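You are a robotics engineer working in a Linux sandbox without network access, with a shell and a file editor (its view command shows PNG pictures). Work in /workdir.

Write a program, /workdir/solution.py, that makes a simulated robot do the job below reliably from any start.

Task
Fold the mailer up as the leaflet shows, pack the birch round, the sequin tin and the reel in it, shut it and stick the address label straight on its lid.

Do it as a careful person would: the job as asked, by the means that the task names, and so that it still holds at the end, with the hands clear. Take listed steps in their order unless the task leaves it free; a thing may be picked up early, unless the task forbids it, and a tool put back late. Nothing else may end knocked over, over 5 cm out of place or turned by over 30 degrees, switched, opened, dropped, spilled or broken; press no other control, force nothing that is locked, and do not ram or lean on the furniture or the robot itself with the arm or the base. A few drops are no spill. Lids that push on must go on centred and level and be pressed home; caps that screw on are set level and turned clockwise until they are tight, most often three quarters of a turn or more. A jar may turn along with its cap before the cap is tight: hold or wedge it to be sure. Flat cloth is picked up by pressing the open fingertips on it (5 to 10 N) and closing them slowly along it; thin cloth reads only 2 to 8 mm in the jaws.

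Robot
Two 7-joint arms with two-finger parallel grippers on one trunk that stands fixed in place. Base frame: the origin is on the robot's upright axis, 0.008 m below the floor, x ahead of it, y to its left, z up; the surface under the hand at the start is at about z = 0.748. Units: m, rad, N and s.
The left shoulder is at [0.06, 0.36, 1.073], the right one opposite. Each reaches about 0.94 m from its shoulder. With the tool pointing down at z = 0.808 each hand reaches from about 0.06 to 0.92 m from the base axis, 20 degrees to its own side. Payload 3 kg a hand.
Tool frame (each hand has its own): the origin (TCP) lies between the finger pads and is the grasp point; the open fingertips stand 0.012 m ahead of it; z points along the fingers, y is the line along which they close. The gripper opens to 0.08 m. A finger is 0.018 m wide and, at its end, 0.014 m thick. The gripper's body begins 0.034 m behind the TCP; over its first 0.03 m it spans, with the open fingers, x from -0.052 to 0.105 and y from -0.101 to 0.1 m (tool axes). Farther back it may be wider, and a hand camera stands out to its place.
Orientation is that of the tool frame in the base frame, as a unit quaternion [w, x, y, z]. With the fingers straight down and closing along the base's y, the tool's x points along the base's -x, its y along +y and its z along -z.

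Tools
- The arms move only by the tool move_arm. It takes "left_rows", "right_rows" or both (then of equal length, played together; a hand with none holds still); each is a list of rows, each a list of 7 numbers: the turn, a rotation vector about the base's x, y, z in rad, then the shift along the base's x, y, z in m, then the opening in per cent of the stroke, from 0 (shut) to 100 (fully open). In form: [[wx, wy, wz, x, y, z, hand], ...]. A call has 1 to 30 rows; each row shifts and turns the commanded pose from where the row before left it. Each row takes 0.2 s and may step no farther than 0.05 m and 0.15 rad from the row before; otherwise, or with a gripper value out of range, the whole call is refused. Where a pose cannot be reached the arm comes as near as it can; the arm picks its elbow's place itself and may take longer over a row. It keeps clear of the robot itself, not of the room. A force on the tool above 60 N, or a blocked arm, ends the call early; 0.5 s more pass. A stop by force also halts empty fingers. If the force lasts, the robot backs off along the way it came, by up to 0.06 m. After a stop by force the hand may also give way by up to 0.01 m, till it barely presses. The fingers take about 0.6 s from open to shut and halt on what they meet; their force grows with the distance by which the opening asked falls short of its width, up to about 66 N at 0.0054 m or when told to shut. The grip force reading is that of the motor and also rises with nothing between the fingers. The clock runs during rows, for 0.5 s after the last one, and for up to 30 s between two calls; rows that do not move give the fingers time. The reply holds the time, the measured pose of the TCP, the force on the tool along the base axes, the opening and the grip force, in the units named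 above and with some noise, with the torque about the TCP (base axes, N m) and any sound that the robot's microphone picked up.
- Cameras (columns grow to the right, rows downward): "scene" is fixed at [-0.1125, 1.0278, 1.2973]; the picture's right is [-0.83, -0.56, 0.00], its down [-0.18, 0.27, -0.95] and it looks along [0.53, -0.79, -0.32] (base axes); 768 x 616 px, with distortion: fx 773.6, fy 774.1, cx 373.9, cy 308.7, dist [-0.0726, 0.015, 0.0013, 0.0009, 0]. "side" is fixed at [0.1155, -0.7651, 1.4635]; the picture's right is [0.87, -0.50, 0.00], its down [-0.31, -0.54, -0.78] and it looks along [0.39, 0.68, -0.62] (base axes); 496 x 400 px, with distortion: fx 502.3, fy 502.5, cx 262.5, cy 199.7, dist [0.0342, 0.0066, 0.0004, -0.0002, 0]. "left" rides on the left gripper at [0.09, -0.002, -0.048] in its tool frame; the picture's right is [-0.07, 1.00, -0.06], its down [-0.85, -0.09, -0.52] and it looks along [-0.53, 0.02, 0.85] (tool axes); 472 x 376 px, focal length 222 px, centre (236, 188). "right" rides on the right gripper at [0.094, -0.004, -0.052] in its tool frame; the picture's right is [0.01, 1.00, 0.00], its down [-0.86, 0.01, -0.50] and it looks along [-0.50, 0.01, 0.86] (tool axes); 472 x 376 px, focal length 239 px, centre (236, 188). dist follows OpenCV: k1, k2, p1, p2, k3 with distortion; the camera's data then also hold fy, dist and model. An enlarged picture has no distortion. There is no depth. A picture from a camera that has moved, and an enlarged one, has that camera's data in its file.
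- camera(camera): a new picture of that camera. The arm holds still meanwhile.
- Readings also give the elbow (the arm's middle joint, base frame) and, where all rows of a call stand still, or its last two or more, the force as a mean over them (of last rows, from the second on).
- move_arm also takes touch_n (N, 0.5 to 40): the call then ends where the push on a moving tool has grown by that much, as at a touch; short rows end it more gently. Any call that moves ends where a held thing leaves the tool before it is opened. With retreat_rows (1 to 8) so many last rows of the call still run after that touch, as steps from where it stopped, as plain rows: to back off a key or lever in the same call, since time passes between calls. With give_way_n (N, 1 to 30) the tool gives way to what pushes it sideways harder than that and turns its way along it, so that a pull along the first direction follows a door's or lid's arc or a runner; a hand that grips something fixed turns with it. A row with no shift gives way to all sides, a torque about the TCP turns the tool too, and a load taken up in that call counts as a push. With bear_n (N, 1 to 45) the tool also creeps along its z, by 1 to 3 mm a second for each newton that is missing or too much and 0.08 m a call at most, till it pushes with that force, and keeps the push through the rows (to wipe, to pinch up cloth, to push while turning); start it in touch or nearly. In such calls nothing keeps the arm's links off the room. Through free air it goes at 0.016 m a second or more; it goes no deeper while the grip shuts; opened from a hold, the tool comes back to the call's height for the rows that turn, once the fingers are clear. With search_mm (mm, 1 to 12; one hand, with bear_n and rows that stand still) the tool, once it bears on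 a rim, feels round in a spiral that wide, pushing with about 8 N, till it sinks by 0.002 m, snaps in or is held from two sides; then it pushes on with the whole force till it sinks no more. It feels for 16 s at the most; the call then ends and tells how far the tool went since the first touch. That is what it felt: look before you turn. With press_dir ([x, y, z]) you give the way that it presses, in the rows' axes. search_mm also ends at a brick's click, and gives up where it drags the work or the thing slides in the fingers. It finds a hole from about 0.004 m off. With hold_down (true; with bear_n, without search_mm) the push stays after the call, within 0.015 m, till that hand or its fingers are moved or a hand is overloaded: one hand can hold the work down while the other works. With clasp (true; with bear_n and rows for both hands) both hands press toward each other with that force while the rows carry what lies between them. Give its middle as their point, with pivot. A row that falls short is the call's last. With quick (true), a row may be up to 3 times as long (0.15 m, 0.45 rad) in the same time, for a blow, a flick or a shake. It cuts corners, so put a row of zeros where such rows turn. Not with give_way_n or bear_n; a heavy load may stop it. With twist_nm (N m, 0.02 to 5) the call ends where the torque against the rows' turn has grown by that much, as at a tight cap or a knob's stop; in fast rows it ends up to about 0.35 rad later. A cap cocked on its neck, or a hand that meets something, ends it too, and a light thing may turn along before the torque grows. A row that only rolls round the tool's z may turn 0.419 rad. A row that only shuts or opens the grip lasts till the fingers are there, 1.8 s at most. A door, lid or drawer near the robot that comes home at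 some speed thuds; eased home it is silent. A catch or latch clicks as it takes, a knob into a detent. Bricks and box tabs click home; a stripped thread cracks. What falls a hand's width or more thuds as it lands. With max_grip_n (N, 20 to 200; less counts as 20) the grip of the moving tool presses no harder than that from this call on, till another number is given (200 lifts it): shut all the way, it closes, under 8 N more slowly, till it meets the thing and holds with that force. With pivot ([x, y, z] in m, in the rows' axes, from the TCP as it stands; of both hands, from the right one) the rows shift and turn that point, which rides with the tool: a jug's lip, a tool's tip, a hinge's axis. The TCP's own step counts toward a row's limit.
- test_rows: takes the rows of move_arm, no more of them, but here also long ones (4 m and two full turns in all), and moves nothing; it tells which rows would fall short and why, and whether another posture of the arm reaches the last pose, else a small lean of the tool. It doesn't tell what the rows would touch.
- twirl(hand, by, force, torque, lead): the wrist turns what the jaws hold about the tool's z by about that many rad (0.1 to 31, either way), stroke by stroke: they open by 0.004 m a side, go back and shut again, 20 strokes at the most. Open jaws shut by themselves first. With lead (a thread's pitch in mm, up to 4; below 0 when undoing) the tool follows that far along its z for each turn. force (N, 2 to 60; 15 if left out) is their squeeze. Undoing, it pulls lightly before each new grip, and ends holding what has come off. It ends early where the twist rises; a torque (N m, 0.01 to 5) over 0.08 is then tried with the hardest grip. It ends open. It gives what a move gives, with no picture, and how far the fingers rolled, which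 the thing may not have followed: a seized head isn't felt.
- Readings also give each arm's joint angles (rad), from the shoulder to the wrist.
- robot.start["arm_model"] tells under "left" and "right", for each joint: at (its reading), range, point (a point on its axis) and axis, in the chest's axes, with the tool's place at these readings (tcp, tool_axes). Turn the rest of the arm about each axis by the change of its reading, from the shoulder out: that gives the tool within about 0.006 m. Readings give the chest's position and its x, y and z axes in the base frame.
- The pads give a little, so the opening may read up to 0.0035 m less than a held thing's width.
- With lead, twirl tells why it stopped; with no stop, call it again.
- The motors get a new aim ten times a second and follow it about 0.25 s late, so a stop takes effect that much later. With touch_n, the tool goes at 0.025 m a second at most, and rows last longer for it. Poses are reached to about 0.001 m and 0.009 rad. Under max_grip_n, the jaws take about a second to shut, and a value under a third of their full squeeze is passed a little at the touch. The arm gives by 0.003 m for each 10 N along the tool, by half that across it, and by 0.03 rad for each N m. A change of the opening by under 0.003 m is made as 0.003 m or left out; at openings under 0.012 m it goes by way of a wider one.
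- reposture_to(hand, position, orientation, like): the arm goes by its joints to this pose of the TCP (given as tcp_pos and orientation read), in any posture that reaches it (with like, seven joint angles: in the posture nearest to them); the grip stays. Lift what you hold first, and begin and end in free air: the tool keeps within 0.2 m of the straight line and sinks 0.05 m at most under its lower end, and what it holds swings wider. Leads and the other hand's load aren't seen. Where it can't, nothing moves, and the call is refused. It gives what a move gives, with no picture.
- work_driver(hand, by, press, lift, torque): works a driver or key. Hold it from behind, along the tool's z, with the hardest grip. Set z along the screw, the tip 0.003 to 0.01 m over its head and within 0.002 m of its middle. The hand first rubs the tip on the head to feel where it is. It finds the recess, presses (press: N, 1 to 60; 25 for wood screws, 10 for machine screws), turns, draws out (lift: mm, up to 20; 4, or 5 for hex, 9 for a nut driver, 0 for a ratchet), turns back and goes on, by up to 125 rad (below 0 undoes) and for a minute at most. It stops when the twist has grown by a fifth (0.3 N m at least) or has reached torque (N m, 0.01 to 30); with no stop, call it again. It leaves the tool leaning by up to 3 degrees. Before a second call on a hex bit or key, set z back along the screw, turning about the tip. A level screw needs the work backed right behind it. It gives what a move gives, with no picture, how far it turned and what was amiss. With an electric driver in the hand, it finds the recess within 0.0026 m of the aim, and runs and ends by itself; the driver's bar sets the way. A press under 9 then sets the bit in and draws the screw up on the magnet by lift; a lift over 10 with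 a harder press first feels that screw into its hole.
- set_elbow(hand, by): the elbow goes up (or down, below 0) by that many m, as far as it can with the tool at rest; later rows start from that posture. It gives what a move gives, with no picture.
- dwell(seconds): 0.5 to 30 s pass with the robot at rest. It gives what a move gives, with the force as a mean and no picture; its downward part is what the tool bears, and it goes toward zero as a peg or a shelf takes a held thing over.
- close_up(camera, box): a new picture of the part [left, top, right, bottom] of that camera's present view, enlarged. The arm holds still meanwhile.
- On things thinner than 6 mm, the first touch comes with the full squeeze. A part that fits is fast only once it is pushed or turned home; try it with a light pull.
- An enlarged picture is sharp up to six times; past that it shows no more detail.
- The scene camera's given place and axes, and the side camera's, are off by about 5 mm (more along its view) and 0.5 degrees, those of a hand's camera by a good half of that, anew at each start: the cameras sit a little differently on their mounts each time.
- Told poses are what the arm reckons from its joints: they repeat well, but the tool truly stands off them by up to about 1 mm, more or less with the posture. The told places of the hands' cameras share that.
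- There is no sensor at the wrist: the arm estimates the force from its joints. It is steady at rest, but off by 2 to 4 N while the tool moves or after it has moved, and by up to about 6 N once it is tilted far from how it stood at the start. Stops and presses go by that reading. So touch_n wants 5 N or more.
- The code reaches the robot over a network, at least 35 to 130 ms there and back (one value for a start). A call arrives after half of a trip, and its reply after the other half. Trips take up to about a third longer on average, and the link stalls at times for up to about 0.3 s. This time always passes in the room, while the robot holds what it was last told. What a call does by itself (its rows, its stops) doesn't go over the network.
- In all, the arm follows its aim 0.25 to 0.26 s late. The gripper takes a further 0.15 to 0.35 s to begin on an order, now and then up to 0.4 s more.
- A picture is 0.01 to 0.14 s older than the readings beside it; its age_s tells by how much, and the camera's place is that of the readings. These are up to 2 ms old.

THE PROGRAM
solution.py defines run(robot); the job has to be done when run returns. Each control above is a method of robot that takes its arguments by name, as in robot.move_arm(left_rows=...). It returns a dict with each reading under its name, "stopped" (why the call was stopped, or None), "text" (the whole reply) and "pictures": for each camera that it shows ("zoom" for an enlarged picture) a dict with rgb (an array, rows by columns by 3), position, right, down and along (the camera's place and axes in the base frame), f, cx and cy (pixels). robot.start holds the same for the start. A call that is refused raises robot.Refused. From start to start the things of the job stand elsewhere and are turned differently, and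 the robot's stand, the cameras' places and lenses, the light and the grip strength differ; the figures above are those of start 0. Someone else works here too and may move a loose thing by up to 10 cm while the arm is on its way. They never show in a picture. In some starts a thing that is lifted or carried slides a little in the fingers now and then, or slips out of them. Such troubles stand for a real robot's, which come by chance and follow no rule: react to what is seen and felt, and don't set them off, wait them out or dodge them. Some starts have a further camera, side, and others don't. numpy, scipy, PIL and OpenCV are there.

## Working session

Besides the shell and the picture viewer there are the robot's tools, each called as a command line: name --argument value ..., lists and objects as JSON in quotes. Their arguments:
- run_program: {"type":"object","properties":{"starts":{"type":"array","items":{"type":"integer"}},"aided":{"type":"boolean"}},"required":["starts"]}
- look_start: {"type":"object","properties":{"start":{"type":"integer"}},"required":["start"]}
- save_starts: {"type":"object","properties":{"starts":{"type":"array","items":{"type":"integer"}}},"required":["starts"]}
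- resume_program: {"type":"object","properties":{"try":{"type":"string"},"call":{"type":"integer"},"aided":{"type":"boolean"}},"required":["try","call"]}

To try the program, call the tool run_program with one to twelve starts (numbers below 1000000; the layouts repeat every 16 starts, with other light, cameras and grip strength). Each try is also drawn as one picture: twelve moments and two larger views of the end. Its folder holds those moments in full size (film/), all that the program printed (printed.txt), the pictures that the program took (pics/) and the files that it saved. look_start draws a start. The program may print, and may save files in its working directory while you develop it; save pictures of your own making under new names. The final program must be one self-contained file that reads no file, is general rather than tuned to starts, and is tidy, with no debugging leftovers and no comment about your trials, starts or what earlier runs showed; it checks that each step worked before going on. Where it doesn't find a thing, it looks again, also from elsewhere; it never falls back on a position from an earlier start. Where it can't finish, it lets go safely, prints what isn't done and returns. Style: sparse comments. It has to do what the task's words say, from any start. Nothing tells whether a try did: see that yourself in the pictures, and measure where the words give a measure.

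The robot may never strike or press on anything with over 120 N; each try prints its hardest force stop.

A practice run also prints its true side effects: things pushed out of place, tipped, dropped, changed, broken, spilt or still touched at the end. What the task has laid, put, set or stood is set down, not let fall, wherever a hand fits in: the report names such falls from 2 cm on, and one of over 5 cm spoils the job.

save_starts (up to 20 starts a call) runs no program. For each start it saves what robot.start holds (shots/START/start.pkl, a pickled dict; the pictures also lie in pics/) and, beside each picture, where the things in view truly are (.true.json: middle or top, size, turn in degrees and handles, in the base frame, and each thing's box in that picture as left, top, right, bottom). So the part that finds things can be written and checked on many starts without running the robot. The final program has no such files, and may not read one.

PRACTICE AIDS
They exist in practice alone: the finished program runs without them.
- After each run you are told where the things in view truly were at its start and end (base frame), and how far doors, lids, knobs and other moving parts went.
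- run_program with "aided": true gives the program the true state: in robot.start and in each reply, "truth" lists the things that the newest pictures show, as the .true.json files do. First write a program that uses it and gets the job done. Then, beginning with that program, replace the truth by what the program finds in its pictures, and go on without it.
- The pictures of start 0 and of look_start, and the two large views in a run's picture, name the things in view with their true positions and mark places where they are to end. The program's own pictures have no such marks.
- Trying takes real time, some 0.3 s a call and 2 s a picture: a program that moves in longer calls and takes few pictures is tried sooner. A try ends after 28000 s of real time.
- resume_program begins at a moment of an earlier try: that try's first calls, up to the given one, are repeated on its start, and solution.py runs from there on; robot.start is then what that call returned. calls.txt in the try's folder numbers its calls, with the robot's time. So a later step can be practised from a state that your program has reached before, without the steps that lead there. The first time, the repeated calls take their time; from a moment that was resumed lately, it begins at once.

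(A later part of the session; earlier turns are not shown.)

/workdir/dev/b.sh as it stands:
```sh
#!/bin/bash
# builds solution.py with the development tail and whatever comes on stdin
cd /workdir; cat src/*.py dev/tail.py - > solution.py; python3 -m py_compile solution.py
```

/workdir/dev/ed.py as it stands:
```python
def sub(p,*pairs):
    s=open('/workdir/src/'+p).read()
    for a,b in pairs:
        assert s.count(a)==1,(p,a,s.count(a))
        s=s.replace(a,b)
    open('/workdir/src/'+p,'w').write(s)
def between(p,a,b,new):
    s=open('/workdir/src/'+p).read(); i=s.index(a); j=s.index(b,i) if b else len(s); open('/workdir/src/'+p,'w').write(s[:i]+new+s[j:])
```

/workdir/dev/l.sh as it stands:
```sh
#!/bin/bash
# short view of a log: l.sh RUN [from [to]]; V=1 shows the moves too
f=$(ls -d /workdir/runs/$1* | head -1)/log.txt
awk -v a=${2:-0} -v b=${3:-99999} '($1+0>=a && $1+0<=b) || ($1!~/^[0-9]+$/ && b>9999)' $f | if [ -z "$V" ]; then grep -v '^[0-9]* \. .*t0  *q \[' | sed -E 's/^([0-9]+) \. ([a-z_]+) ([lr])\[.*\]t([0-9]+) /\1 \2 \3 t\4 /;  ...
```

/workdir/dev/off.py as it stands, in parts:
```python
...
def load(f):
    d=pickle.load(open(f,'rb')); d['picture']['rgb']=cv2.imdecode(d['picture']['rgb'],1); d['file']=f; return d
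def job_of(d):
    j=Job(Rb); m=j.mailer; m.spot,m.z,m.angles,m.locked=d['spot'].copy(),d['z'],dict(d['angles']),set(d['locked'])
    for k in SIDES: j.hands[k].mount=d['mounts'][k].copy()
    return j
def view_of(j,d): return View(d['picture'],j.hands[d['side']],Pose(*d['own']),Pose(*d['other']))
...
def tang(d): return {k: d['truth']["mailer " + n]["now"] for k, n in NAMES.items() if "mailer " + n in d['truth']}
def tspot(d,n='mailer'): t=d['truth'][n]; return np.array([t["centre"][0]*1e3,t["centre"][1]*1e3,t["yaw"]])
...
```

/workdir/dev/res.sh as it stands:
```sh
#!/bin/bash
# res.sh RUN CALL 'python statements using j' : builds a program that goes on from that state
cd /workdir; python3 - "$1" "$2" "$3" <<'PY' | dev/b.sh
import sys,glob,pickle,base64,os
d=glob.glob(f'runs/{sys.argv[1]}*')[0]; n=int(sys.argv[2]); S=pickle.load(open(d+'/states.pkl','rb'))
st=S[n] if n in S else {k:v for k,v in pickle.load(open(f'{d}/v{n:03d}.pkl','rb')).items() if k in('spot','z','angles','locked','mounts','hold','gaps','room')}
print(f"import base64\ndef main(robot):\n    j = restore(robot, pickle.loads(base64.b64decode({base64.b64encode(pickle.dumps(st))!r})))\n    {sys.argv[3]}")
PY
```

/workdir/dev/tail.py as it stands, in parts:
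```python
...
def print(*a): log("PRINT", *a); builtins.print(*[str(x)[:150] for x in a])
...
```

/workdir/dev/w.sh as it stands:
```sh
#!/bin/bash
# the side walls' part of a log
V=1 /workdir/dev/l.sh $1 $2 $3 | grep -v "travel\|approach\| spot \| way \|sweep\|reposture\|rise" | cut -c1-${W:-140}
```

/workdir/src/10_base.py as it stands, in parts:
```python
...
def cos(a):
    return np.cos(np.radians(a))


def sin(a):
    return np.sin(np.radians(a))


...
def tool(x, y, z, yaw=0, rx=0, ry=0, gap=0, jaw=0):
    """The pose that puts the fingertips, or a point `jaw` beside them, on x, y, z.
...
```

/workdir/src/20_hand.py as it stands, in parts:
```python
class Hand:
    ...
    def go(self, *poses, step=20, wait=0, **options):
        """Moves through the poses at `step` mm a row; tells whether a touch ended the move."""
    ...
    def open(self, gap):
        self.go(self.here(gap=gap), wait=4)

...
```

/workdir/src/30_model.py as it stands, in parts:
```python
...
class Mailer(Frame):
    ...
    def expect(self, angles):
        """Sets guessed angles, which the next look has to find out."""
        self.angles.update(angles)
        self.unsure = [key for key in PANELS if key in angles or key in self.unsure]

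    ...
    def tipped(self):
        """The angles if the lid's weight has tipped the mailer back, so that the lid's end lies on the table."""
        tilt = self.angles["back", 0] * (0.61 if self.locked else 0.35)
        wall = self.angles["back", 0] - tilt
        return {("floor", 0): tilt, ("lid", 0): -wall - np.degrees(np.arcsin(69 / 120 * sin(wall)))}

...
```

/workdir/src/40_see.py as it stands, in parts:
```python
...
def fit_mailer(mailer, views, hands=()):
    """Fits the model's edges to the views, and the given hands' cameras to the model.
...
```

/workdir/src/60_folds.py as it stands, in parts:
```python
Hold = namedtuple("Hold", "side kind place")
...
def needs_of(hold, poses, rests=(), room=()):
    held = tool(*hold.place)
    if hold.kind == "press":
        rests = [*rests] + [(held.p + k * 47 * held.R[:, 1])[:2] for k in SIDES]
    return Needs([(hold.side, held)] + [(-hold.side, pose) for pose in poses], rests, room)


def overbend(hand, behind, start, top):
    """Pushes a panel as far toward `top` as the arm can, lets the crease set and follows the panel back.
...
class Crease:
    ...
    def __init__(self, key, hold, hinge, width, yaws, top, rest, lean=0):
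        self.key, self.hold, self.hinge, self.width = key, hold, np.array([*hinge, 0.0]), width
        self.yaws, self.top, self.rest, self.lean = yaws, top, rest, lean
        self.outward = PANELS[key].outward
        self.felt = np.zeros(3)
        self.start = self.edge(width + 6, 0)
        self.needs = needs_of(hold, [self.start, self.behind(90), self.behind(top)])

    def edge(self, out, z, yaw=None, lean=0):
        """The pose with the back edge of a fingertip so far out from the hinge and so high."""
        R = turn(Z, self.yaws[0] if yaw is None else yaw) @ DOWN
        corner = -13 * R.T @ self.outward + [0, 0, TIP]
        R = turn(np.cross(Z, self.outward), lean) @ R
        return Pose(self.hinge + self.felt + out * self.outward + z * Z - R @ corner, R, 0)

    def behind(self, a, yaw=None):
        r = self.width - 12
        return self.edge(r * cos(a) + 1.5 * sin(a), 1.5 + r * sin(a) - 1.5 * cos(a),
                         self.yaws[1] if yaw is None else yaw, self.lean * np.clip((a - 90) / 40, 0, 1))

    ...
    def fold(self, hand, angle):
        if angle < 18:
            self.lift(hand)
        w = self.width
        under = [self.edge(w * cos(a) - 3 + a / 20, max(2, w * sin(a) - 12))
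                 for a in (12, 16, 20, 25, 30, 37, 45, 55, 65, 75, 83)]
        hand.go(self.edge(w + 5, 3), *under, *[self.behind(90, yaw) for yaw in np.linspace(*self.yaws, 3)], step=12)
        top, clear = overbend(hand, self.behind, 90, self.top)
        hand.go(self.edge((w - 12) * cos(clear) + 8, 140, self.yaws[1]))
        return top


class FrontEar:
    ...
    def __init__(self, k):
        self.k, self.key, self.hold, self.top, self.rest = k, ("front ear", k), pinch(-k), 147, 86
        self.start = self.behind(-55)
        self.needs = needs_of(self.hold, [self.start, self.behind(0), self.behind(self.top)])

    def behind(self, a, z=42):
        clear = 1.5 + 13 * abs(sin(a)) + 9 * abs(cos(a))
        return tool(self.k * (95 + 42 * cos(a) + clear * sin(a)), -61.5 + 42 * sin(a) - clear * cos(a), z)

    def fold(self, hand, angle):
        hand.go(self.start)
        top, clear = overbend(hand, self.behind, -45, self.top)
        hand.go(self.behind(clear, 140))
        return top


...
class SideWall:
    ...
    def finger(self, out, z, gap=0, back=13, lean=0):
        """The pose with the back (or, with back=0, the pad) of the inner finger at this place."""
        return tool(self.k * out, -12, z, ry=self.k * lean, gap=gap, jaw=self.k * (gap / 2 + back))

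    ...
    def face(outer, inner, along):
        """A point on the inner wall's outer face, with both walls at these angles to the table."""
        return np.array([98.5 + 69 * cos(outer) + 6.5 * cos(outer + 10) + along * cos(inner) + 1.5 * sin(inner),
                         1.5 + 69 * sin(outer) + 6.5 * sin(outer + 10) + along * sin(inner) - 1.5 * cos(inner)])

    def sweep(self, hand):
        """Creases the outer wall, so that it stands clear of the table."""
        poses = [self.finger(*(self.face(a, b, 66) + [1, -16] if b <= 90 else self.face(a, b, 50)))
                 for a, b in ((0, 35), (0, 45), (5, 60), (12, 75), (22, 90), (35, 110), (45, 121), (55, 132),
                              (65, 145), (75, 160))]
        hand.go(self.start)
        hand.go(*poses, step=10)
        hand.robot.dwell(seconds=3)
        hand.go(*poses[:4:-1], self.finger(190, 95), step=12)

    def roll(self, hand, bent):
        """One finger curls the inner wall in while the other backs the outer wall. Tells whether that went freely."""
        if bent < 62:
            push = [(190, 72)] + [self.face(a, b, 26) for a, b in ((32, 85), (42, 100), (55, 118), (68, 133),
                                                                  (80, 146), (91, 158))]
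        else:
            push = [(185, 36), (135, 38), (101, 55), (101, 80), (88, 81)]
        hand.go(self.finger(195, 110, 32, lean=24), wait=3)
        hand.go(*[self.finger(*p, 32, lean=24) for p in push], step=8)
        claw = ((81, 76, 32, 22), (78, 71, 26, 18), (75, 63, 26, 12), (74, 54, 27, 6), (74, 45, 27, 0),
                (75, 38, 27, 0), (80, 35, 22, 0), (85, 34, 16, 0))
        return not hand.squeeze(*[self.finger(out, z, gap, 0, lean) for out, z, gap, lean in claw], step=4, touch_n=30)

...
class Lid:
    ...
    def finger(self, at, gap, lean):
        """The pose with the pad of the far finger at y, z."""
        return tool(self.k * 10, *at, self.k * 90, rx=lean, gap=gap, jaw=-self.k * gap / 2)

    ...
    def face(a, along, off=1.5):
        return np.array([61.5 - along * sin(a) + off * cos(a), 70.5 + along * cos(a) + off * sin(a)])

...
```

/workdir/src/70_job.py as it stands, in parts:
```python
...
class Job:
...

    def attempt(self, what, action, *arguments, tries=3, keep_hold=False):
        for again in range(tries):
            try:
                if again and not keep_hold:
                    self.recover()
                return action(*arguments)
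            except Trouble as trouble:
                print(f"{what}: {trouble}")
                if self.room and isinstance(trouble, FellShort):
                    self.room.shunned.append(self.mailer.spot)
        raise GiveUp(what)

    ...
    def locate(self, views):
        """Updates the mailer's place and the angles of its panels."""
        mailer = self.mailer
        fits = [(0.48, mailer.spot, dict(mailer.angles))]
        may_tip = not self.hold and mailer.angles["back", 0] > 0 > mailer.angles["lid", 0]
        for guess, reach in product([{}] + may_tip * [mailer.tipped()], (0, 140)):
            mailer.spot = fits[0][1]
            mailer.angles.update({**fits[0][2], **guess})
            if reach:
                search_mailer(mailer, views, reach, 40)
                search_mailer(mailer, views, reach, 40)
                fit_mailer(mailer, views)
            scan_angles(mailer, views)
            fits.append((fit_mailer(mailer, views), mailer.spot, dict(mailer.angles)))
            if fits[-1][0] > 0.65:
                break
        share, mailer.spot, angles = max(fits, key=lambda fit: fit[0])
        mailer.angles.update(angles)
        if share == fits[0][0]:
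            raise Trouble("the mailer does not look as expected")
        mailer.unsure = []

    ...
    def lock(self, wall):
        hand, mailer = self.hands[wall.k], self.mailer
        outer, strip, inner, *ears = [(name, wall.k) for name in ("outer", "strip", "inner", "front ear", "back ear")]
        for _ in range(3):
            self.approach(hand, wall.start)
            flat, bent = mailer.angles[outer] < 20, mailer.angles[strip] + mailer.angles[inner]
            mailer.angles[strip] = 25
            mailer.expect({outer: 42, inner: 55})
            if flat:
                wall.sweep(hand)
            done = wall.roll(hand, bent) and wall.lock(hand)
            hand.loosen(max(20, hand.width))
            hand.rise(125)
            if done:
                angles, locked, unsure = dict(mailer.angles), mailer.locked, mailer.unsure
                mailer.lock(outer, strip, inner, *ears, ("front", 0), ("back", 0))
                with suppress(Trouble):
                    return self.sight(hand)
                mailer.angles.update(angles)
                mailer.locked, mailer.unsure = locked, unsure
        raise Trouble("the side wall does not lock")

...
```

```bash
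cd /workdir; python3 - <<'E'
exec(open('dev/ed.py').read())
sub('70_job.py',("""product([{}] + may_tip * [mailer.tipped()], (0, 140)):""","""product([{}, mailer.tipped()] if may_tip else [{}], (0, 140)):"""),
("""    def attempt(self, what, action, *arguments, tries=3, keep_hold=False):
""","""    def attempt(self, what, action, *arguments, tries=4, keep_hold=False):
        if self.room:
            self.room.shunned = []
"""))
sub('60_folds.py',
("""        self.start = self.edge(width + 6, 0)
        self.needs = needs_of(hold, [self.start, self.behind(90), self.behind(top)])""",
"""        self.start = self.edge(width + 6 + 30 * abs(self.outward[0]) * (yaws[1] != 0), 0)
        self.needs = needs_of(hold, [self.edge(width + 6, 0), self.behind(90), self.behind(top)])"""),
("""        under = [self.edge(w * cos(a) - 3 + a / 20, max(2, w * sin(a) - 12))
                 for a in (12, 16, 20, 25, 30, 37, 45, 55, 65, 75, 83)]
        hand.go(self.edge(w + 5, 3), *under, *[self.behind(90, yaw) for yaw in np.linspace(*self.yaws, 3)], step=12)
""","""        under = [self.edge(w * cos(a) - 3 + a / 20, max(2, w * sin(a) - 12), np.interp(a, (45, 83), self.yaws))
                 for a in (12, 16, 20, 25, 30, 37, 45, 55, 65, 75, 83)]
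        hand.go(self.edge(w + 5, 25), self.edge(w + 5, 3), *under, self.behind(90), step=12)
"""),
("""        self.start = self.behind(-55)
        self.needs = needs_of(self.hold, [self.start, self.behind(0), self.behind(self.top)])""",
"""        self.start = tool(k * 145, -106, 0)
        self.needs = needs_of(self.hold, [self.behind(a) for a in (-55, 0, self.top)])"""),
("""        hand.go(self.start)
        top, clear = overbend(hand, self.behind, -45, self.top)
        hand.go(self.behind(clear, 140))
""","""        hand.go(self.behind(-55, 80), self.behind(-55))
        top, clear = overbend(hand, self.behind, -45, self.top)
        hand.go(self.behind(clear, 80), tool(self.k * 160, -40, 140))
"""))
E
dev/w.sh 076_start110 | awk '/first side/{f=1} f' | head -60; echo; dev/l.sh 076_start102 0 32 | cut -c1-200
```

```text
207 == locking the first side wall cpu 51
209 . slide r[400.4 -410.5 240.4] F[-1 0 1] w0.0 M[440 11 -90]t0
210 . slide l[408.6 -8.9 38.7] F[-1 -1 -1] w2.7 M[470 -69 -90]t0
212 fit 0.87 err [0.5 -0.1 -0. ] 
214 . first_side r[87.6 169.8 30.5] F[1 1 2] w29.9 M[470 -69 -90]t0
215 . first_side r[87.8 169.9 26.1] F[2 2 3] w12.9 M[470 -69 -90]t0
216 . close r[87.6 169.8 26.1] F[1 1 3] w2.7 M[470 -70 -90]t0 RLW=90
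217 . first_side r[89.1 93.2 102.5] F[4 5 3] w2.7 M[465 -70 -91]t0 BW=86 L=-76
219 . first_side r[87.9 69.2 116.1] F[3 5 3] w2.7 M[467 -70 -91]t0 BW=90 L=-49
220 . bear r[87.9 69.4 115.6] F[6 3 20] w2.7 M[467 -70 -91]t0
221 . loosen l[-61.2 -62.2 38.7] F[1 0 -1] w29.9 M[467 -70 -91]t0
226 fit 0.82 err [-0.3 0.8 0.2] RLW:93/90
232 . roll l[-221.6 -11.3 98.9] F[0 0 1] w32.0 M[466 -70 -90]t0
233 . roll l[-100.6 -10.8 83.1] F[-5 -5 20] w31.6 M[466 -70 -90]t0 LBE=88 LLW=93 LOW=73 LIW=79
234 . squeeze l[-89.1 -10.4 73.5] F[-1 -2 4] w26.9 M[466 -70 -90]t0 FW=89 LOW=70 LWT=84 LIW=23
235 . loosen l[-89.5 -10.9 74.3] F[-1 4 3] w27.2 M[466 -70 -90]t0 LWT=79
240 fit 0.38 err [-5.1 5. -0.9] LWT:24/70 LIW:75/27 RLW:93/90
240 fit 0.21 err [20.1 -13. 12.5] BW:92/89 LWT:25/70 LIW:55/27 RLW:93/90
240 fit 0.17 err [18.3 -9. 11.4] BW:94/89 LWT:25/70 LIW:62/27 RLW:93/90
240 PRINT locking the first side wall: the mailer does not look as expected
242 . loosen l[-250.9 -11.9 125.6] F[2 0 -1] w15.0 M[466 -70 -90]t0
245 . loosen r[87.8 72.1 114.8] F[-1 1 1] w17.7 M[446 -69 -91]t18 BW=43 L=-39 LIW=20
256 fit 0.59 err [3.7 0.4 0.3] FW:109/89 BW:27/43 LWT:25/51 LIW:44/20
256 fit 0.44 err [5.5 4.3 -1. ] BW:33/43 LWT:27/51 LIW:57/20
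256 fit 0.46 err [3.5 2.2 -0.1] BW:32/43 LWT:26/51 LIW:55/20 RFE:91/86
256 fit 0.25 err [31.4 1.6 0.5] BW:34/43 LWT:26/51 LIW:57/20
256 fit 0.79 err [-2.1 -0.7 0.4] LWT:22/51 LIW:51/20
256 fit 0.86 err [-2.3 -1.2 0.5] LWT:18/51 LIW:49/20
260 Traceback (most recent call last):
 File "solution.py", line 1781, in run
 try: main(Spy(robot))
 ~~~~^^^^^^^^^^^^
 File "solution.py", line 1704, in run
 stages[0][1]()
 ~~~~~~~~~~~~^^
 File "solution.py", line 1482, in fold
 self.attempt("locking the first side wall", self.first_side, wall)
 ~~~~~~~~~~~~^^^^^^^^^^^^^^^^^^^^^^^^^^^^^^^^^^^^^^^^^^^^^^^^^^^^^^
 File "solution.py", line 1765, in attempt
 return _attempt(self, what, *a, **k)
 File "solution.py", line 1163, in attempt
 return action(*arguments)
 File "solution.py", line 1422, in first_side
 self.arrange(self.first_side_needs(wall), pinch(k))
 ~~~~~~~~~~~~^^^^^^^^^^^^^^^^^^^^^^^^^^^^^^^^^^^^^^^
 File "solution.py", line 1340, in arrange
 self.slide(goal, hold)
 ~~~~~~~~~~^^^^^^^^^^^^
 File "solution.py", line 1357, in slide
 self.take(hold)
 ~~~~~~~~~^^^^^^
 File "solution.py", line 1315, in take
 ~~~~~~~~~~~~~^^^^^^^^^^^^^^^^^^^^^^^^^^^^^^^^^^^^^^^^^^^^^^^^^^
 self.sight(hand)
 ~~~~~~~~~~^^^^^^
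 File "solution.py", line 1282, in sight
 self.locate([self.view])
 ~~~~~~~~~~~^^^^^^^^^^^^^
 File "solution.py", line 1263, in locate
 for guess, reach in product([{}] + may_tip * [mailer.tipped()], (0, 140)):

0 == finding the things cpu 0
19 fit 0.94 err [0.5 -1.2 -0.2] 
19 fit 0.94 err [0.5 -1.6 -0.3] 
19 fit 0.95 err [0.4 -1.3 -0.2] 
19 fit 0.95 err [0.5 -0.7 -0.3] 
19 plate (110, 252, 9) [1044.2 -257.4 -98.7] [103.1 268.3 9. ]
19 plate (76, 114, 75) [0.4 -1.3 -0.7] [77.2 114.7 75. ]
19 plate (420, 50, 5) [939. -252.3 -103.1] [436.4 49.5 4.7]
23 plate (76, 114, 75) [0.2 -0.9 -0.3] [76.1 114.3 75.6]
27 plate (110, 252, 9) None None
31 plate (110, 252, 9) None None
 File "solution.py", line 1781, in run
 try: main(Spy(robot))
 ~~~~^^^^^^^^^^^^
 File "solution.py", line 1704, in run
 stages[0][1]()
 ~~~~~~~~~~~~^^
 File "solution.py", line 1491, in pack
 self.attempt(f"packing the {name}", self.pack_one, GOODS[name], count, tries=6)
 ~~~~~~~~~~~~^^^^^^^^^^^^^^^^^^^^^^^^^^^^^^^^^^^^^^^^^^^^^^^^^^^^^^^^^^^^^^^^^^^
 File "solution.py", line 1765, in attempt
 return _attempt(self, what, *a, **k)
 File "solution.py", line 1162, in attempt
 self.recover()
 ~~~~~~~~~~~~^^
 File "solution.py", line 1173, in recover
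 self.find_mailer()
 ~~~~~~~~~~~~~~~~^^
 File "solution.py", line 1289, in find_mailer
 self.locate(views)
 ~~~~~~~~~~~^^^^^^^
 File "solution.py", line 1263, in locate
 for guess, reach in product([{}] + may_tip * [mailer.tipped()], (0, 140)):
 ~~~~~~~~^~~~~~~~~~~~~~~~~~~
TypeError: can't multiply sequence by non-int of type 'numpy.bool'
```

```bash
cd /workdir; for s in 99 102 107 108 109 110; do echo "-- $s"; V=1 dev/l.sh 076_start$s | awk '/first side/{f=1} /packing/{f=0} f' | grep -E "\. (sweep|roll)|squeeze" | grep -v "w[0-9]\.[0-9] " | sed -E 's/M\[[^]]*\]t0//' | grep = | cut -c1-120; done
```

```text
-- 99
235 . roll r[100.7 -11.1 82.9] F[9 -9 19] w31.9  RFE=89 ROW=74 RIW=76
236 . squeeze r[84.6 -6. 74.3] F[4 -1 7] w26.1  RLW=92 RWT=76 RIW=28
245 . roll r[114.8 -11.6 69.4] F[2 0 1] w32.0  ROW=89 RWT=50 RIW=27
246 . squeeze r[90.8 -11. 35.7] F[-4 -2 4] w17.6  RWT=86 RIW=81
247 . squeeze r[91.5 -10.7 36.2] F[-7 1 2] w15.1  RWT=79 RIW=90
257 . squeeze r[96.2 -12.2 33.9] F[6 -4 1] w12.6 M[462 66 -89]t2 RWT=71 RIW=103
294 . roll l[-220.9 -11.1 97.9] F[-1 -1 0] w32.0  BW=89
295 . roll l[-99.3 -10.4 76.9] F[-3 -1 2] w31.9  LFE=90 LOW=90 LWT=7 LIW=62
296 . squeeze l[-89.1 -10.1 38.8] F[6 -3 11] w18.6  LBE=90 LWT=23 LIW=137
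-- 102
335 . roll l[-100.9 -11.1 77.1] F[-2 0 4] w31.7  LFE=90 LBE=90 LLW=90 LOW=90 LWT=8 LIW=62
336 . squeeze l[-92.6 -11.3 34.7] F[2 0 2] w15.9  LWT=40 LIW=128 stopped in row 14 (left hand): the held thing left the 
367 . roll r[98.7 -11.2 76.9] F[0 2 4] w31.7  RFE=90 RBE=90 ROW=90 RWT=6 RIW=60
368 . squeeze r[90.7 -11.4 35.1] F[-1 2 1] w15.1  RWT=41 RIW=128 stopped in row 14 (right hand): the held thing left the
369 . squeeze r[91.5 -12.4 34.1] F[-4 1 1] w16.6  RWT=39
-- 107
233 . roll l[-100.4 -12.1 77. ] F[-4 0 0] w31.7  LFE=90 LBE=90 LLW=93 LOW=90 LWT=9 LIW=64
234 . squeeze l[-93.7 -12.5 35.6] F[3 1 -3] w16.4  BW=90 LWT=40 LIW=127 stopped in row 14 (left hand): the held thing le
266 . roll r[98.4 -11.8 76.4] F[4 0 3] w31.7  RFE=90 ROW=90 RWT=7 RIW=60
267 . squeeze r[90.2 -12.7 35.8] F[-3 1 4] w16.1  RWT=35 RIW=131
-- 108
236 . roll l[-99.6 -12. 77. ] F[-3 2 1] w31.8  LFE=90 LBE=90 LLW=93 LOW=90 LWT=6 LIW=62
237 . squeeze l[-91.6 -11.6 36. ] F[3 0 5] w17.5  FW=89 LWT=33 LIW=132
267 . roll r[99.2 -10.9 76.8] F[3 -1 2] w31.8  RFE=90 ROW=90 RWT=8 RIW=62
268 . squeeze r[90.1 -11. 36.7] F[-4 -2 5] w18.9  RWT=28 RIW=134
-- 109
273 . roll r[102.8 -11.6 83.1] F[10 -3 14] w32.1  RLW=128 ROW=70 RIW=83
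274 . squeeze r[93.2 -10.6 72.2] F[5 -2 6] w26.1  RLW=93 ROW=65 RWT=80 RIW=30
283 . roll r[115.3 -11.5 69.6] F[2 1 -1] w32.0  ROW=88 RWT=50 RIW=28
284 . squeeze r[91.8 -11.3 35.1] F[-2 1 4] w18.5  RWT=87 RIW=78
285 . squeeze r[92.7 -11.2 35.5] F[-5 2 5] w16.1  RWT=81 RIW=87
294 . squeeze r[97.3 -12.3 34.1] F[6 -1 0] w15.4 M[515 -58 -70]t2 LLW=90 RWT=76 RIW=95
339 . roll l[-222. -12. 97.9] F[1 -1 0] w32.0  BW=88
340 . roll l[-99.7 -12.6 77.7] F[-2 0 1] w32.0  LFE=90 LBE=90 LOW=90 LWT=5 LIW=61
341 . squeeze l[-88.6 -12.4 40.9] F[7 -2 12] w19.5  LWT=19 LIW=138
-- 110
233 . roll l[-100.6 -10.8 83.1] F[-5 -5 20] w31.6  LBE=88 LLW=93 LOW=73 LIW=79
234 . squeeze l[-89.1 -10.4 73.5] F[-1 -2 4] w26.9  FW=89 LOW=70 LWT=84 LIW=23
```

```bash
cd /workdir; V=1 dev/l.sh 076_start110 226 234 | cut -c1-130; V=1 dev/l.sh 076_start108 229 236 | cut -c1-130; ls runs/076_start110/*.pkl | tail -4; cat dev/sides.txt; dev/res.sh 076_start110 226 '
    w = SideWall(-1); h = j.hands[-1]; h.aim = h.aim._replace(gap=32)
    for p in [(190, 72)] + [w.face(a, b, 26) for a, b in ((32, 85), (42, 100), (55, 118), (62,126), (68, 133), (74,140), (80, 146), (85,152), (91, 158))]:
        h.go(w.finger(*p, 32, lean=24), step=8); A=true_angles(); log(np.array(p), [A[n,-1] for n in ("outer","strip","inner","wing","front ear","back ear")], A["lid",0], A["back",0])
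'
```

```text
226 fit 0.82 err [-0.3 0.8 0.2] RLW:93/90
227 . approach l[-250.9 -11.3 124.6] F[1 1 0] w0.0 M[467 -70 -91]t0
228 . sweep l[-250.8 -11.2 25.4] F[-1 2 0] w0.0 M[467 -70 -91]t0
229 . sweep l[-83.4 -11. 93.8] F[-3 2 2] w0.0 M[466 -70 -90]t0 LFE=88 LLW=116 LOW=64 LWT=10 LIW=86
231 . sweep l[-203.1 -11.5 95.2] F[1 0 1] w0.0 M[466 -70 -90]t0 LOW=53
232 . roll l[-221.6 -11.3 98.9] F[0 0 1] w32.0 M[466 -70 -90]t0
233 . roll l[-100.6 -10.8 83.1] F[-5 -5 20] w31.6 M[466 -70 -90]t0 LBE=88 LLW=93 LOW=73 LIW=79
234 . squeeze l[-89.1 -10.4 73.5] F[-1 -2 4] w26.9 M[466 -70 -90]t0 FW=89 LOW=70 LWT=84 LIW=23
229 fit 0.85 err [0.7 0.8 0.9] 
230 . approach l[-250.3 -11.5 125.5] F[0 2 -1] w0.0 M[455 92 -96]t0
231 . sweep l[-250.5 -12.3 24.8] F[2 0 2] w0.0 M[455 92 -96]t0
232 . sweep l[-83.4 -11.9 93.2] F[-1 0 0] w0.0 M[453 92 -95]t0 LBE=89 LLW=131 LOW=67 LWT=10 LIW=84
234 . sweep l[-203.2 -12.3 95.5] F[2 2 -1] w0.0 M[452 93 -96]t0 BW=90 LBE=84 LOW=32 LWT=1 LIW=48
235 . roll l[-222. -12.2 98. ] F[1 3 0] w31.8 M[452 93 -96]t0
236 . roll l[-99.6 -12. 77. ] F[-3 2 1] w31.8 M[451 93 -95]t0 LFE=90 LBE=90 LLW=93 LOW=90 LWT=6 LIW=62
runs/076_start110/v240.pkl
runs/076_start110/v253.pkl
runs/076_start110/v256.pkl
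runs/076_start110/v260.pkl

    wall = min(map(SideWall, SIDES), key=lambda wall: j.room.best_spot(j.first_side_needs(wall))[1])
    j.attempt("first side", j.first_side, wall, tries=1); j.attempt("second side", j.second_side, SideWall(-wall.k), tries=1)
```

resume_program --try "076_start110" --call 232 --aided true

```text
start 110: the program crashed; ended at 614 s after 1 calls; force stops 0; side effects: post box right dust is still touched; picture: runs/077_start110/film.png
truly, at the start (base frame, m): mailer middle [0.52, 0.005, 0.734], turned -56.0 degrees; birch round middle [0.54, 0.375, 0.749], turned -55.0 degrees; mailer inside top [0.523, 0.007, 0.735], turned -56.0 degrees; sequin tin middle [0.596, 0.394, 0.749], turned 178.0 degrees; reel middle [0.451, 0.314, 0.749], turned 38.0 degrees; address label middle [0.511, -0.431, 0.807], turned -84.0 degrees; mailer right inner wall middle [0.635, -0.168, 0.734], turned to 0.0 degrees (shut 90.0, open 0.0); mailer right wall top middle [0.615, -0.137, 0.734], turned to 0.0 degrees (shut 90.0, open 0.0); mailer right outer wall middle [0.594, -0.106, 0.734], turned to 0.0 degrees (shut 90.0, open 0.0); goods board middle [0.537, 0.356, 0.737], turned -49.0 degrees; mailer left back ear middle [0.53, 0.159, 0.734], turned to 0.0 degrees (shut 90.0, open 0.0); mailer right front ear middle [0.509, -0.15, 0.734], turned to -0.0 degrees (shut 90.0, open 0.0); mailer right back ear middle [0.666, -0.044, 0.734], turned to 0.0 degrees (shut 90.0, open 0.0); mailer left inner wall middle [0.404, 0.178, 0.734], turned to 0.0 degrees (shut 90.0, open 0.0); mailer left wall top middle [0.424, 0.147, 0.734], turned to 0.0 degrees (shut 90.0, open 0.0); mailer left lid wing middle [0.615, 0.205, 0.734], turned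 to 0.0 degrees (shut 90.0, open 0.0)
truly, at the end (base frame, m): mailer middle [0.466, -0.07, 0.734], turned -90.0 degrees; birch round middle [0.54, 0.375, 0.749], turned -55.0 degrees; mailer inside top [0.47, -0.07, 0.735], turned -90.0 degrees; sequin tin middle [0.596, 0.394, 0.749], turned 178.0 degrees; reel middle [0.451, 0.314, 0.749], turned 38.0 degrees; address label middle [0.511, -0.431, 0.807], turned -84.0 degrees; mailer right lid wing middle [0.556, -0.157, 0.862], turned to 90.0 degrees (shut 90.0, open 0.0); mailer left inner wall middle [0.466, 0.098, 0.807], turned to 49.6 degrees (shut 90.0, open 0.0); mailer left wall top middle [0.466, 0.09, 0.772], turned to 0.4 degrees (shut 90.0, open 0.0); mailer lid middle [0.573, -0.07, 0.843], turned to -47.2 degrees (shut 90.0, open 0.0); mailer right back ear middle [0.5, -0.168, 0.767], turned to 84.6 degrees (shut 90.0, open 0.0); mailer left outer wall middle [0.466, 0.058, 0.752], turned to 31.5 degrees (shut 90.0, open 0.0); mailer tuck flap middle [0.6, -0.07, 0.908], turned to 84.0 degrees (shut 90.0, open 0.0); mailer back wall middle [0.528, -0.07, 0.768], turned to 89.1 degrees (shut 90.0, open 0.0); mailer left front ear middle [0.432, 0.027, 0.767], turned to 85.0 degrees (shut 90.0, open 0.0); mailer left back ear middle [0.501, 0.027, 0.767], turned to 85.5 degrees (shut 90.0, open 0.0)
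truly, parts that move: mailer right inner wall turns from 90 (shut) to 0 (open) degrees: 0 at the start, 0 to 76.4 on the way, 43 at the end; mailer right wall top turns from 90 (shut) to 0 (open) degrees: 0 at the start, 0 to 13 on the way, 0.5 at the end; mailer right outer wall turns from 90 (shut) to 0 (open) degrees: 0 at the start, -0.2 to 6.7 on the way, 0.3 at the end; mailer left back ear turns from 90 (shut) to 0 (open) degrees: 0 at the start, 0 to 144.8 on the way, 85.5 at the end; mailer right front ear turns from 90 (shut) to 0 (open) degrees: -0 at the start, -61.8 to 146.6 on the way, 86.3 at the end; mailer right back ear turns from 90 (shut) to 0 (open) degrees: 0 at the start, 0 to 143.7 on the way, 84.6 at the end; mailer left inner wall turns from 90 (shut) to 0 (open) degrees: 0 at the start, 0 to 86 on the way, 49.6 at the end; mailer left wall top turns from 90 (shut) to 0 (open) degrees: 0 at the start, -0.2 to 12.3 on the way, 0.4 at the end
KeyError(('wing', -1))
```

```bash
cd /workdir; dev/res.sh 076_start110 226 '
    w = SideWall(-1); h = j.hands[-1]; h.aim = h.aim._replace(gap=32)
    def show(p):
        A=true_angles(); log(np.array(p), [A.get((n,-1)) for n in ("outer","strip","inner","wing","front ear","back ear")], A.get(("lid",0)), A.get(("back",0)))
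    show((0,0))
    for i, p in enumerate([(190, 72)] + [w.face(a, b, 26) for a, b in ((32, 85), (42, 100), (55, 118), (62,126), (68, 133), (74,140), (80, 146), (85,152), (91, 158))]):
        h.go(w.finger(*p, 32, lean=24), step=8); show(p)
        if i in (6, 9): robot.camera(camera="left")
'
```

```text
(no output)
```

resume_program --try "076_start110" --call 232 --aided true

```text
start 110: the program ran to its end; ended at 625 s after 12 calls; force stops 0; side effects: post box right dust is still touched; post box left inner is still touched; picture: runs/078_start110/film.png
truly, at the start (base frame, m): mailer middle [0.52, 0.005, 0.734], turned -56.0 degrees; birch round middle [0.54, 0.375, 0.749], turned -55.0 degrees; mailer inside top [0.523, 0.007, 0.735], turned -56.0 degrees; sequin tin middle [0.596, 0.394, 0.749], turned 178.0 degrees; reel middle [0.451, 0.314, 0.749], turned 38.0 degrees; address label middle [0.511, -0.431, 0.807], turned -84.0 degrees; mailer right inner wall middle [0.635, -0.168, 0.734], turned to 0.0 degrees (shut 90.0, open 0.0); mailer right wall top middle [0.615, -0.137, 0.734], turned to 0.0 degrees (shut 90.0, open 0.0); mailer right outer wall middle [0.594, -0.106, 0.734], turned to 0.0 degrees (shut 90.0, open 0.0); goods board middle [0.537, 0.356, 0.737], turned -49.0 degrees; mailer left back ear middle [0.53, 0.159, 0.734], turned to 0.0 degrees (shut 90.0, open 0.0); mailer right front ear middle [0.509, -0.15, 0.734], turned to -0.0 degrees (shut 90.0, open 0.0); mailer right back ear middle [0.666, -0.044, 0.734], turned to 0.0 degrees (shut 90.0, open 0.0); mailer left inner wall middle [0.404, 0.178, 0.734], turned to 0.0 degrees (shut 90.0, open 0.0); mailer left wall top middle [0.424,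 0.147, 0.734], turned to 0.0 degrees (shut 90.0, open 0.0); mailer left lid wing middle [0.615, 0.205, 0.734], turned to 0.0 degrees (shut 90.0, open 0.0)
truly, at the end (base frame, m): mailer middle [0.466, -0.07, 0.734], turned -90.0 degrees; birch round middle [0.54, 0.375, 0.749], turned -55.0 degrees; mailer inside top [0.47, -0.07, 0.735], turned -90.0 degrees; sequin tin middle [0.596, 0.394, 0.749], turned 178.0 degrees; reel middle [0.451, 0.314, 0.749], turned 38.0 degrees; address label middle [0.511, -0.431, 0.807], turned -84.0 degrees; mailer left wall top middle [0.466, 0.027, 0.806], turned to 7.0 degrees (shut 90.0, open 0.0); mailer right lid wing middle [0.556, -0.157, 0.862], turned to 90.0 degrees (shut 90.0, open 0.0); mailer left inner wall middle [0.466, -0.005, 0.821], turned to 63.4 degrees (shut 90.0, open 0.0); mailer left outer wall middle [0.466, 0.028, 0.769], turned to 90.3 degrees (shut 90.0, open 0.0); mailer left front ear middle [0.431, 0.025, 0.768], turned to 90.0 degrees (shut 90.0, open 0.0); mailer left back ear middle [0.5, 0.025, 0.767], turned to 90.0 degrees (shut 90.0, open 0.0); mailer lid middle [0.573, -0.07, 0.843], turned to -47.1 degrees (shut 90.0, open 0.0); mailer right back ear middle [0.5, -0.168, 0.767], turned to 84.6 degrees (shut 90.0, open 0.0); mailer left lid wing middle [0.556, 0.016, 0.862], turned to 92.6 degrees (shut 90.0, open 0.0); mailer tuck flap middle [0.599, -0.07, 0.908], turned to 84.0 degrees (shut 90.0, open 0.0)
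truly, parts that move: mailer right inner wall turns from 90 (shut) to 0 (open) degrees: 0 at the start, 0 to 0 on the way, 0 at the end; mailer right wall top turns from 90 (shut) to 0 (open) degrees: 0 at the start, 0 to 0 on the way, 0 at the end; mailer right outer wall turns from 90 (shut) to 0 (open) degrees: 0 at the start, 0 to 0.3 on the way, 0.3 at the end; mailer left back ear turns from 90 (shut) to 0 (open) degrees: 0 at the start, 0 to 90 on the way, 90 at the end; mailer right front ear turns from 90 (shut) to 0 (open) degrees: -0 at the start, -0 to 86.3 on the way, 86.3 at the end; mailer right back ear turns from 90 (shut) to 0 (open) degrees: 0 at the start, 0 to 84.6 on the way, 84.6 at the end; mailer left inner wall turns from 90 (shut) to 0 (open) degrees: 0 at the start, 0 to 84.5 on the way, 63.4 at the end; mailer left wall top turns from 90 (shut) to 0 (open) degrees: 0 at the start, 0 to 7.7 on the way, 7 at the end
```

```bash
cd /workdir; V=1 dev/l.sh 078_start110 | cut -c1-120; ls runs/078_start110/pics | tail -8
```

```text
0 [0 0] [51.3, 7.7, 84.5, None, None, None] -46.6 88.6
1 . main l[-216.1 -12.5 60.4] F[2 -1 1] w32.0 M[466 -70 -90]t0 BW=89 L=-47 TF=84 LFE=85 LBE=86 LOW=32 LIW=50 RFE=86 RBE=
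1 [190 72] [31.5, 0.4, 50.1, None, 85.3, 85.6] -46.9 88.9
2 . main l[-191.7 -12.1 56. ] F[1 1 0] w32.0 M[466 -70 -90]t0 LIW=54
2 [165.6 68.2] [32.9, 1.7, 54.4, None, 85.0, 85.5] -47.5 89.4
3 . main l[-176.8 -11.9 67.3] F[0 0 0] w32.0 M[466 -70 -90]t0 LOW=44
3 [150.7 78.7] [43.5, 2.5, 56.7, None, 85.6, 85.7] -47.5 89.4
4 . main l[-156.5 -12.5 75.7] F[0 0 1] w32.0 M[466 -70 -90]t0 LOW=56 LWT=4 LIW=60
4 [129.9 87.6] [55.8, 3.5, 60.5, None, 86.6, 86.8] -47.3 89.2
5 . main l[-145.1 -12.4 78.9] F[0 0 2] w32.0 M[466 -70 -90]t0 LLW=75 LOW=63
5 [118.8 90.5] [62.9, 3.9, 61.3, 74.9, 87.2, 87.4] -47.3 89.2
6 . main l[-135.6 -12.4 81. ] F[0 -2 3] w32.0 M[466 -70 -90]t0 LLW=92 LOW=69
6 [109.1 91.9] [69.3, 3.9, 58.6, 91.7, 87.8, 87.6] -46.1 89.2
7 . main l[-125.9 -12.3 81.5] F[-2 1 3] w32.0 M[466 -70 -90]t0 LFE=88 LBE=88 LLW=110 LOW=75
7 [99.2 92.2] [75.4, 3.9, 58.8, 110.1, 88.3, 88.4] -46.9 89.2
9 . main l[-115.9 -12.3 80.4] F[0 -1 2] w32.0 M[466 -70 -90]t0 LLW=121 LOW=81
9 [89.8 91.7] [81.0, 3.9, 61.2, 121.3, 88.8, 88.8] -47.1 89.2
10 . main l[-108.5 -12.3 79.1] F[-1 0 1] w32.0 M[466 -70 -90]t0 LOW=86
10 [81.7 90.2] [85.7, 3.9, 61.8, 122.6, 89.2, 89.2] -47.1 89.2
11 . main l[-98.9 -12.1 77. ] F[-4 0 0] w31.6 M[466 -70 -90]t0 LLW=93 LOW=90 LWT=7 LIW=63
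11 [72.5 88. ] [90.4, 7.0, 63.4, 93.3, 90.0, 90.0] -47.1 89.2
12 end cpu 0
284_left.json
284_left.png
288_left.json
288_left.png
```

```bash
cd /workdir; cat dev/rec.py | head -40; cat dev/off.py | head -30; for s in 99 109; do dev/l.sh 076_start$s | awk '/first side/{f=1} /second/{f=0} f' | grep fit; done
```

```text
exec(open('dev/off.py').read())
def pairs(pat='0[67][13]_start*'):
    last=None
    for f in sorted(glob.glob(f'/workdir/runs/{pat}/v*.pkl')):
        d=pickle.load(open(f,'rb'))
        if 'find_mailer' in d['who']:
            if d['side']==1: yield load(last),load(f)
            last=f
# offline access to the program's parts and to saved views
import sys,glob,pickle,time,json,os
exec("".join(open(f).read() for f in sorted(glob.glob('/workdir/src/*.py'))))
np.set_printoptions(precision=1, suppress=True, linewidth=220)
class Rb: start=pickle.load(open('/workdir/shots/0/start.pkl','rb'))
def load(f):
    d=pickle.load(open(f,'rb')); d['picture']['rgb']=cv2.imdecode(d['picture']['rgb'],1); d['file']=f; return d
def job_of(d):
    j=Job(Rb); m=j.mailer; m.spot,m.z,m.angles,m.locked=d['spot'].copy(),d['z'],dict(d['angles']),set(d['locked'])
    for k in SIDES: j.hands[k].mount=d['mounts'][k].copy()
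    return j
def view_of(j,d): return View(d['picture'],j.hands[d['side']],Pose(*d['own']),Pose(*d['other']))
def save(tiles,cols,name='v/a.png'):
    tiles=[np.clip(np.nan_to_num(t),0,255).astype(np.uint8) for t in tiles]
    while len(tiles)%cols: tiles.append(tiles[0]*0)
    cv2.imwrite(name,np.vstack([np.hstack(tiles[i:i+cols]) for i in range(0,len(tiles),cols)])[:,:,::-1])
NAMES = {("front", 0): "front wall", ("back", 0): "back wall", ("lid", 0): "lid", ("flap", 0): "tuck flap"}
for _k, _s in ((-1, "left"), (1, "right")):
    for _a, _b in (("front ear", "front ear"), ("back ear", "back ear"), ("wing", "lid wing"), ("outer", "outer wall"), ("strip", "wall top"), ("inner", "inner wall")):
        NAMES[_a, _k] = f"{_s} {_b}"
AB = {k: "".join(w[0] for w in n.split()).upper() for k, n in NAMES.items()}
def tang(d): return {k: d['truth']["mailer " + n]["now"] for k, n in NAMES.items() if "mailer " + n in d['truth']}
def tspot(d,n='mailer'): t=d['truth'][n]; return np.array([t["centre"][0]*1e3,t["centre"][1]*1e3,t["yaw"]])
def set_true(j,d): j.mailer.angles.update(tang(d)); j.mailer.spot=tspot(d)
def overlay(j,v,d,z=1.5):
    im=cv2.resize(d['picture']['rgb'],None,fx=z,fy=z); o=Outline(j.mailer,v).match(3)
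    e=np.zeros(len(o.at)); e[o.good]=abs(o.errors(*map(np.array,zip(*folded(j.mailer.angles).values()))))<1.5
    for p,ok,f in zip(o.at,e,o.fall):
        if abs(p).max()<2000: cv2.circle(im,tuple(int(x) for x in (p+.5)*z),1,(0,255,0) if ok else (255,255,0) if np.isfinite(f) else (0,120,255),-1)
    return im
214 fit 0.87 err [0. 0.7 -0. ] 
228 fit 0.82 err [-1.4 -1.1 0.2] LLW:94/90
242 fit 0.89 err [0.3 -0.6 -0.4] LLW:94/90 RWT:26/68
274 fit 0.90 err [0.3 -1.5 -0.1] LLW:93/89 RLW:93/87
247 fit 0.92 err [0.1 0.2 -0.1] 
252 fit 0.89 err [0.4 0.1 -0.5] 
266 fit 0.84 err [0.5 -0.6 0.2] 
280 fit 0.77 err [2.1 1.7 -0.2] RWT:26/68 RIW:87/40
319 fit 0.81 err [1.4 -0.5 0.1] LLW:93/89 RLW:93/88
```

```bash
cd /workdir; python3 - <<'E'
exec(open('dev/ed.py').read())
sub('70_job.py',("""            mailer.angles[strip] = 25
            mailer.expect({outer: 42, inner: 55})""","""            mailer.angles[strip] = 55
            mailer.expect({outer: 50, inner: 35})"""))
sub('60_folds.py',("""                              (65, 145), (75, 160))]""","""                              (63, 143))]"""),
("""        hand.go(*poses[:4:-1], self.finger(190, 95), step=12)""","""        hand.go(*poses[:4:-1], self.finger(205, 95), step=12)"""),
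("""            push = [(190, 72)] + [self.face(a, b, 26) for a, b in ((32, 85), (42, 100), (55, 118), (68, 133),
                                                                  (80, 146), (91, 158))]""",
"""            push = [(198, 64)] + [self.face(a, b, 26) for a, b in ((26, 76), (32, 85), (42, 100), (55, 118), (68, 133),
                                                                  (80, 146), (91, 158))]"""),
("self.finger(195, 110, 32, lean=24)","self.finger(208, 110, 32, lean=24)"))
exec(open('dev/off.py').read())
for f,k in (('076_start110/v240',-1),('076_start99/v242',1),('076_start109/v280',1)):
    d=load(f'runs/{f}.pkl'); j=job_of(d); j.hold=Hold(*d['hold']); m=j.mailer
    m.angles['strip',k]=55; m.expect({('outer',k):50,('inner',k):35}); v=view_of(j,d)
    try: j.locate([v])
    except Trouble as t: print(t)
    print(round(fit_mailer(m,[v]),2), m.spot-tspot(d), [(round(m.angles[n,k]),tang(d)[n,k]) for n in ('outer','strip','inner')])
E
dev/res.sh 076_start110 207 "$(cat dev/sides.txt)"
```

```text
0.45 [-0.8  2.7  1.3] [(59, 55.7), (54, 70.0), (39, 27.1)]
0.84 [ 0.3 -0.5 -0.3] [(66, 67.0), (56, 67.6), (47, 31.5)]
0.48 [ 2.  1. -1.] [(57, 49.4), (54, 68.0), (51, 40.3)]
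```

resume_program --try "076_start110" --call 206 --aided true

```text
start 110: the program ran to its end; ended at 714 s after 66 calls; force stops 0; side effects: post box front is still touched; picture: runs/079_start110/film.png
truly, at the start (base frame, m): mailer middle [0.52, 0.005, 0.734], turned -56.0 degrees; birch round middle [0.54, 0.375, 0.749], turned -55.0 degrees; mailer inside top [0.523, 0.007, 0.735], turned -56.0 degrees; sequin tin middle [0.596, 0.394, 0.749], turned 178.0 degrees; reel middle [0.451, 0.314, 0.749], turned 38.0 degrees; address label middle [0.511, -0.431, 0.807], turned -84.0 degrees; mailer right inner wall middle [0.635, -0.168, 0.734], turned to 0.0 degrees (shut 90.0, open 0.0); mailer right wall top middle [0.615, -0.137, 0.734], turned to 0.0 degrees (shut 90.0, open 0.0); mailer right outer wall middle [0.594, -0.106, 0.734], turned to 0.0 degrees (shut 90.0, open 0.0); goods board middle [0.537, 0.356, 0.737], turned -49.0 degrees; mailer left back ear middle [0.53, 0.159, 0.734], turned to 0.0 degrees (shut 90.0, open 0.0); mailer right front ear middle [0.509, -0.15, 0.734], turned to -0.0 degrees (shut 90.0, open 0.0); mailer right back ear middle [0.666, -0.044, 0.734], turned to 0.0 degrees (shut 90.0, open 0.0); mailer left inner wall middle [0.404, 0.178, 0.734], turned to 0.0 degrees (shut 90.0, open 0.0); mailer left wall top middle [0.424, 0.147, 0.734], turned to 0.0 degrees (shut 90.0, open 0.0); mailer left lid wing middle [0.615, 0.205, 0.734], turned to 0.0 degrees (shut 90.0, open 0.0)
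truly, at the end (base frame, m): mailer middle [0.481, 0.011, 0.734], turned -90.0 degrees; birch round middle [0.54, 0.375, 0.749], turned -55.0 degrees; mailer inside top [0.485, 0.012, 0.735], turned -90.0 degrees; sequin tin middle [0.596, 0.394, 0.749], turned 178.0 degrees; reel middle [0.451, 0.314, 0.749], turned 38.0 degrees; address label middle [0.511, -0.431, 0.807], turned -84.0 degrees; mailer left front ear middle [0.447, 0.107, 0.767], turned to 89.5 degrees (shut 90.0, open 0.0); mailer front wall middle [0.419, 0.011, 0.768], turned to 90.0 degrees (shut 90.0, open 0.0); mailer right wall top middle [0.481, -0.084, 0.803], turned to 88.1 degrees (shut 90.0, open 0.0); mailer left inner wall middle [0.481, 0.103, 0.769], turned to 91.1 degrees (shut 90.0, open 0.0); mailer left wall top middle [0.481, 0.107, 0.803], turned to 88.3 degrees (shut 90.0, open 0.0); mailer left outer wall middle [0.481, 0.11, 0.769], turned to 89.6 degrees (shut 90.0, open 0.0); mailer right inner wall middle [0.481, -0.08, 0.769], turned to 91.3 degrees (shut 90.0, open 0.0); mailer right outer wall middle [0.481, -0.087, 0.769], turned to 89.6 degrees (shut 90.0, open 0.0); mailer right lid wing middle [0.57, -0.074, 0.863], turned to 92.7 degrees (shut 90.0, open 0.0); mailer left back ear middle [0.515, 0.107, 0.767], turned to 89.5 degrees (shut 90.0, open 0.0)
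truly, parts that move: mailer right inner wall turns from 90 (shut) to 0 (open) degrees: 0 at the start, 0 to 132.9 on the way, 91.3 at the end; mailer right wall top turns from 90 (shut) to 0 (open) degrees: 0 at the start, 0 to 88.1 on the way, 88.1 at the end; mailer right outer wall turns from 90 (shut) to 0 (open) degrees: 0 at the start, -0.2 to 90.5 on the way, 89.6 at the end; mailer left back ear turns from 90 (shut) to 0 (open) degrees: 0 at the start, 0 to 144.8 on the way, 89.5 at the end; mailer right front ear turns from 90 (shut) to 0 (open) degrees: -0 at the start, -61.8 to 146.6 on the way, 89.5 at the end; mailer right back ear turns from 90 (shut) to 0 (open) degrees: 0 at the start, 0 to 143.7 on the way, 89.5 at the end; mailer left inner wall turns from 90 (shut) to 0 (open) degrees: 0 at the start, 0 to 137.1 on the way, 91.1 at the end; mailer left wall top turns from 90 (shut) to 0 (open) degrees: 0 at the start, -0.2 to 88.5 on the way, 88.3 at the end
```

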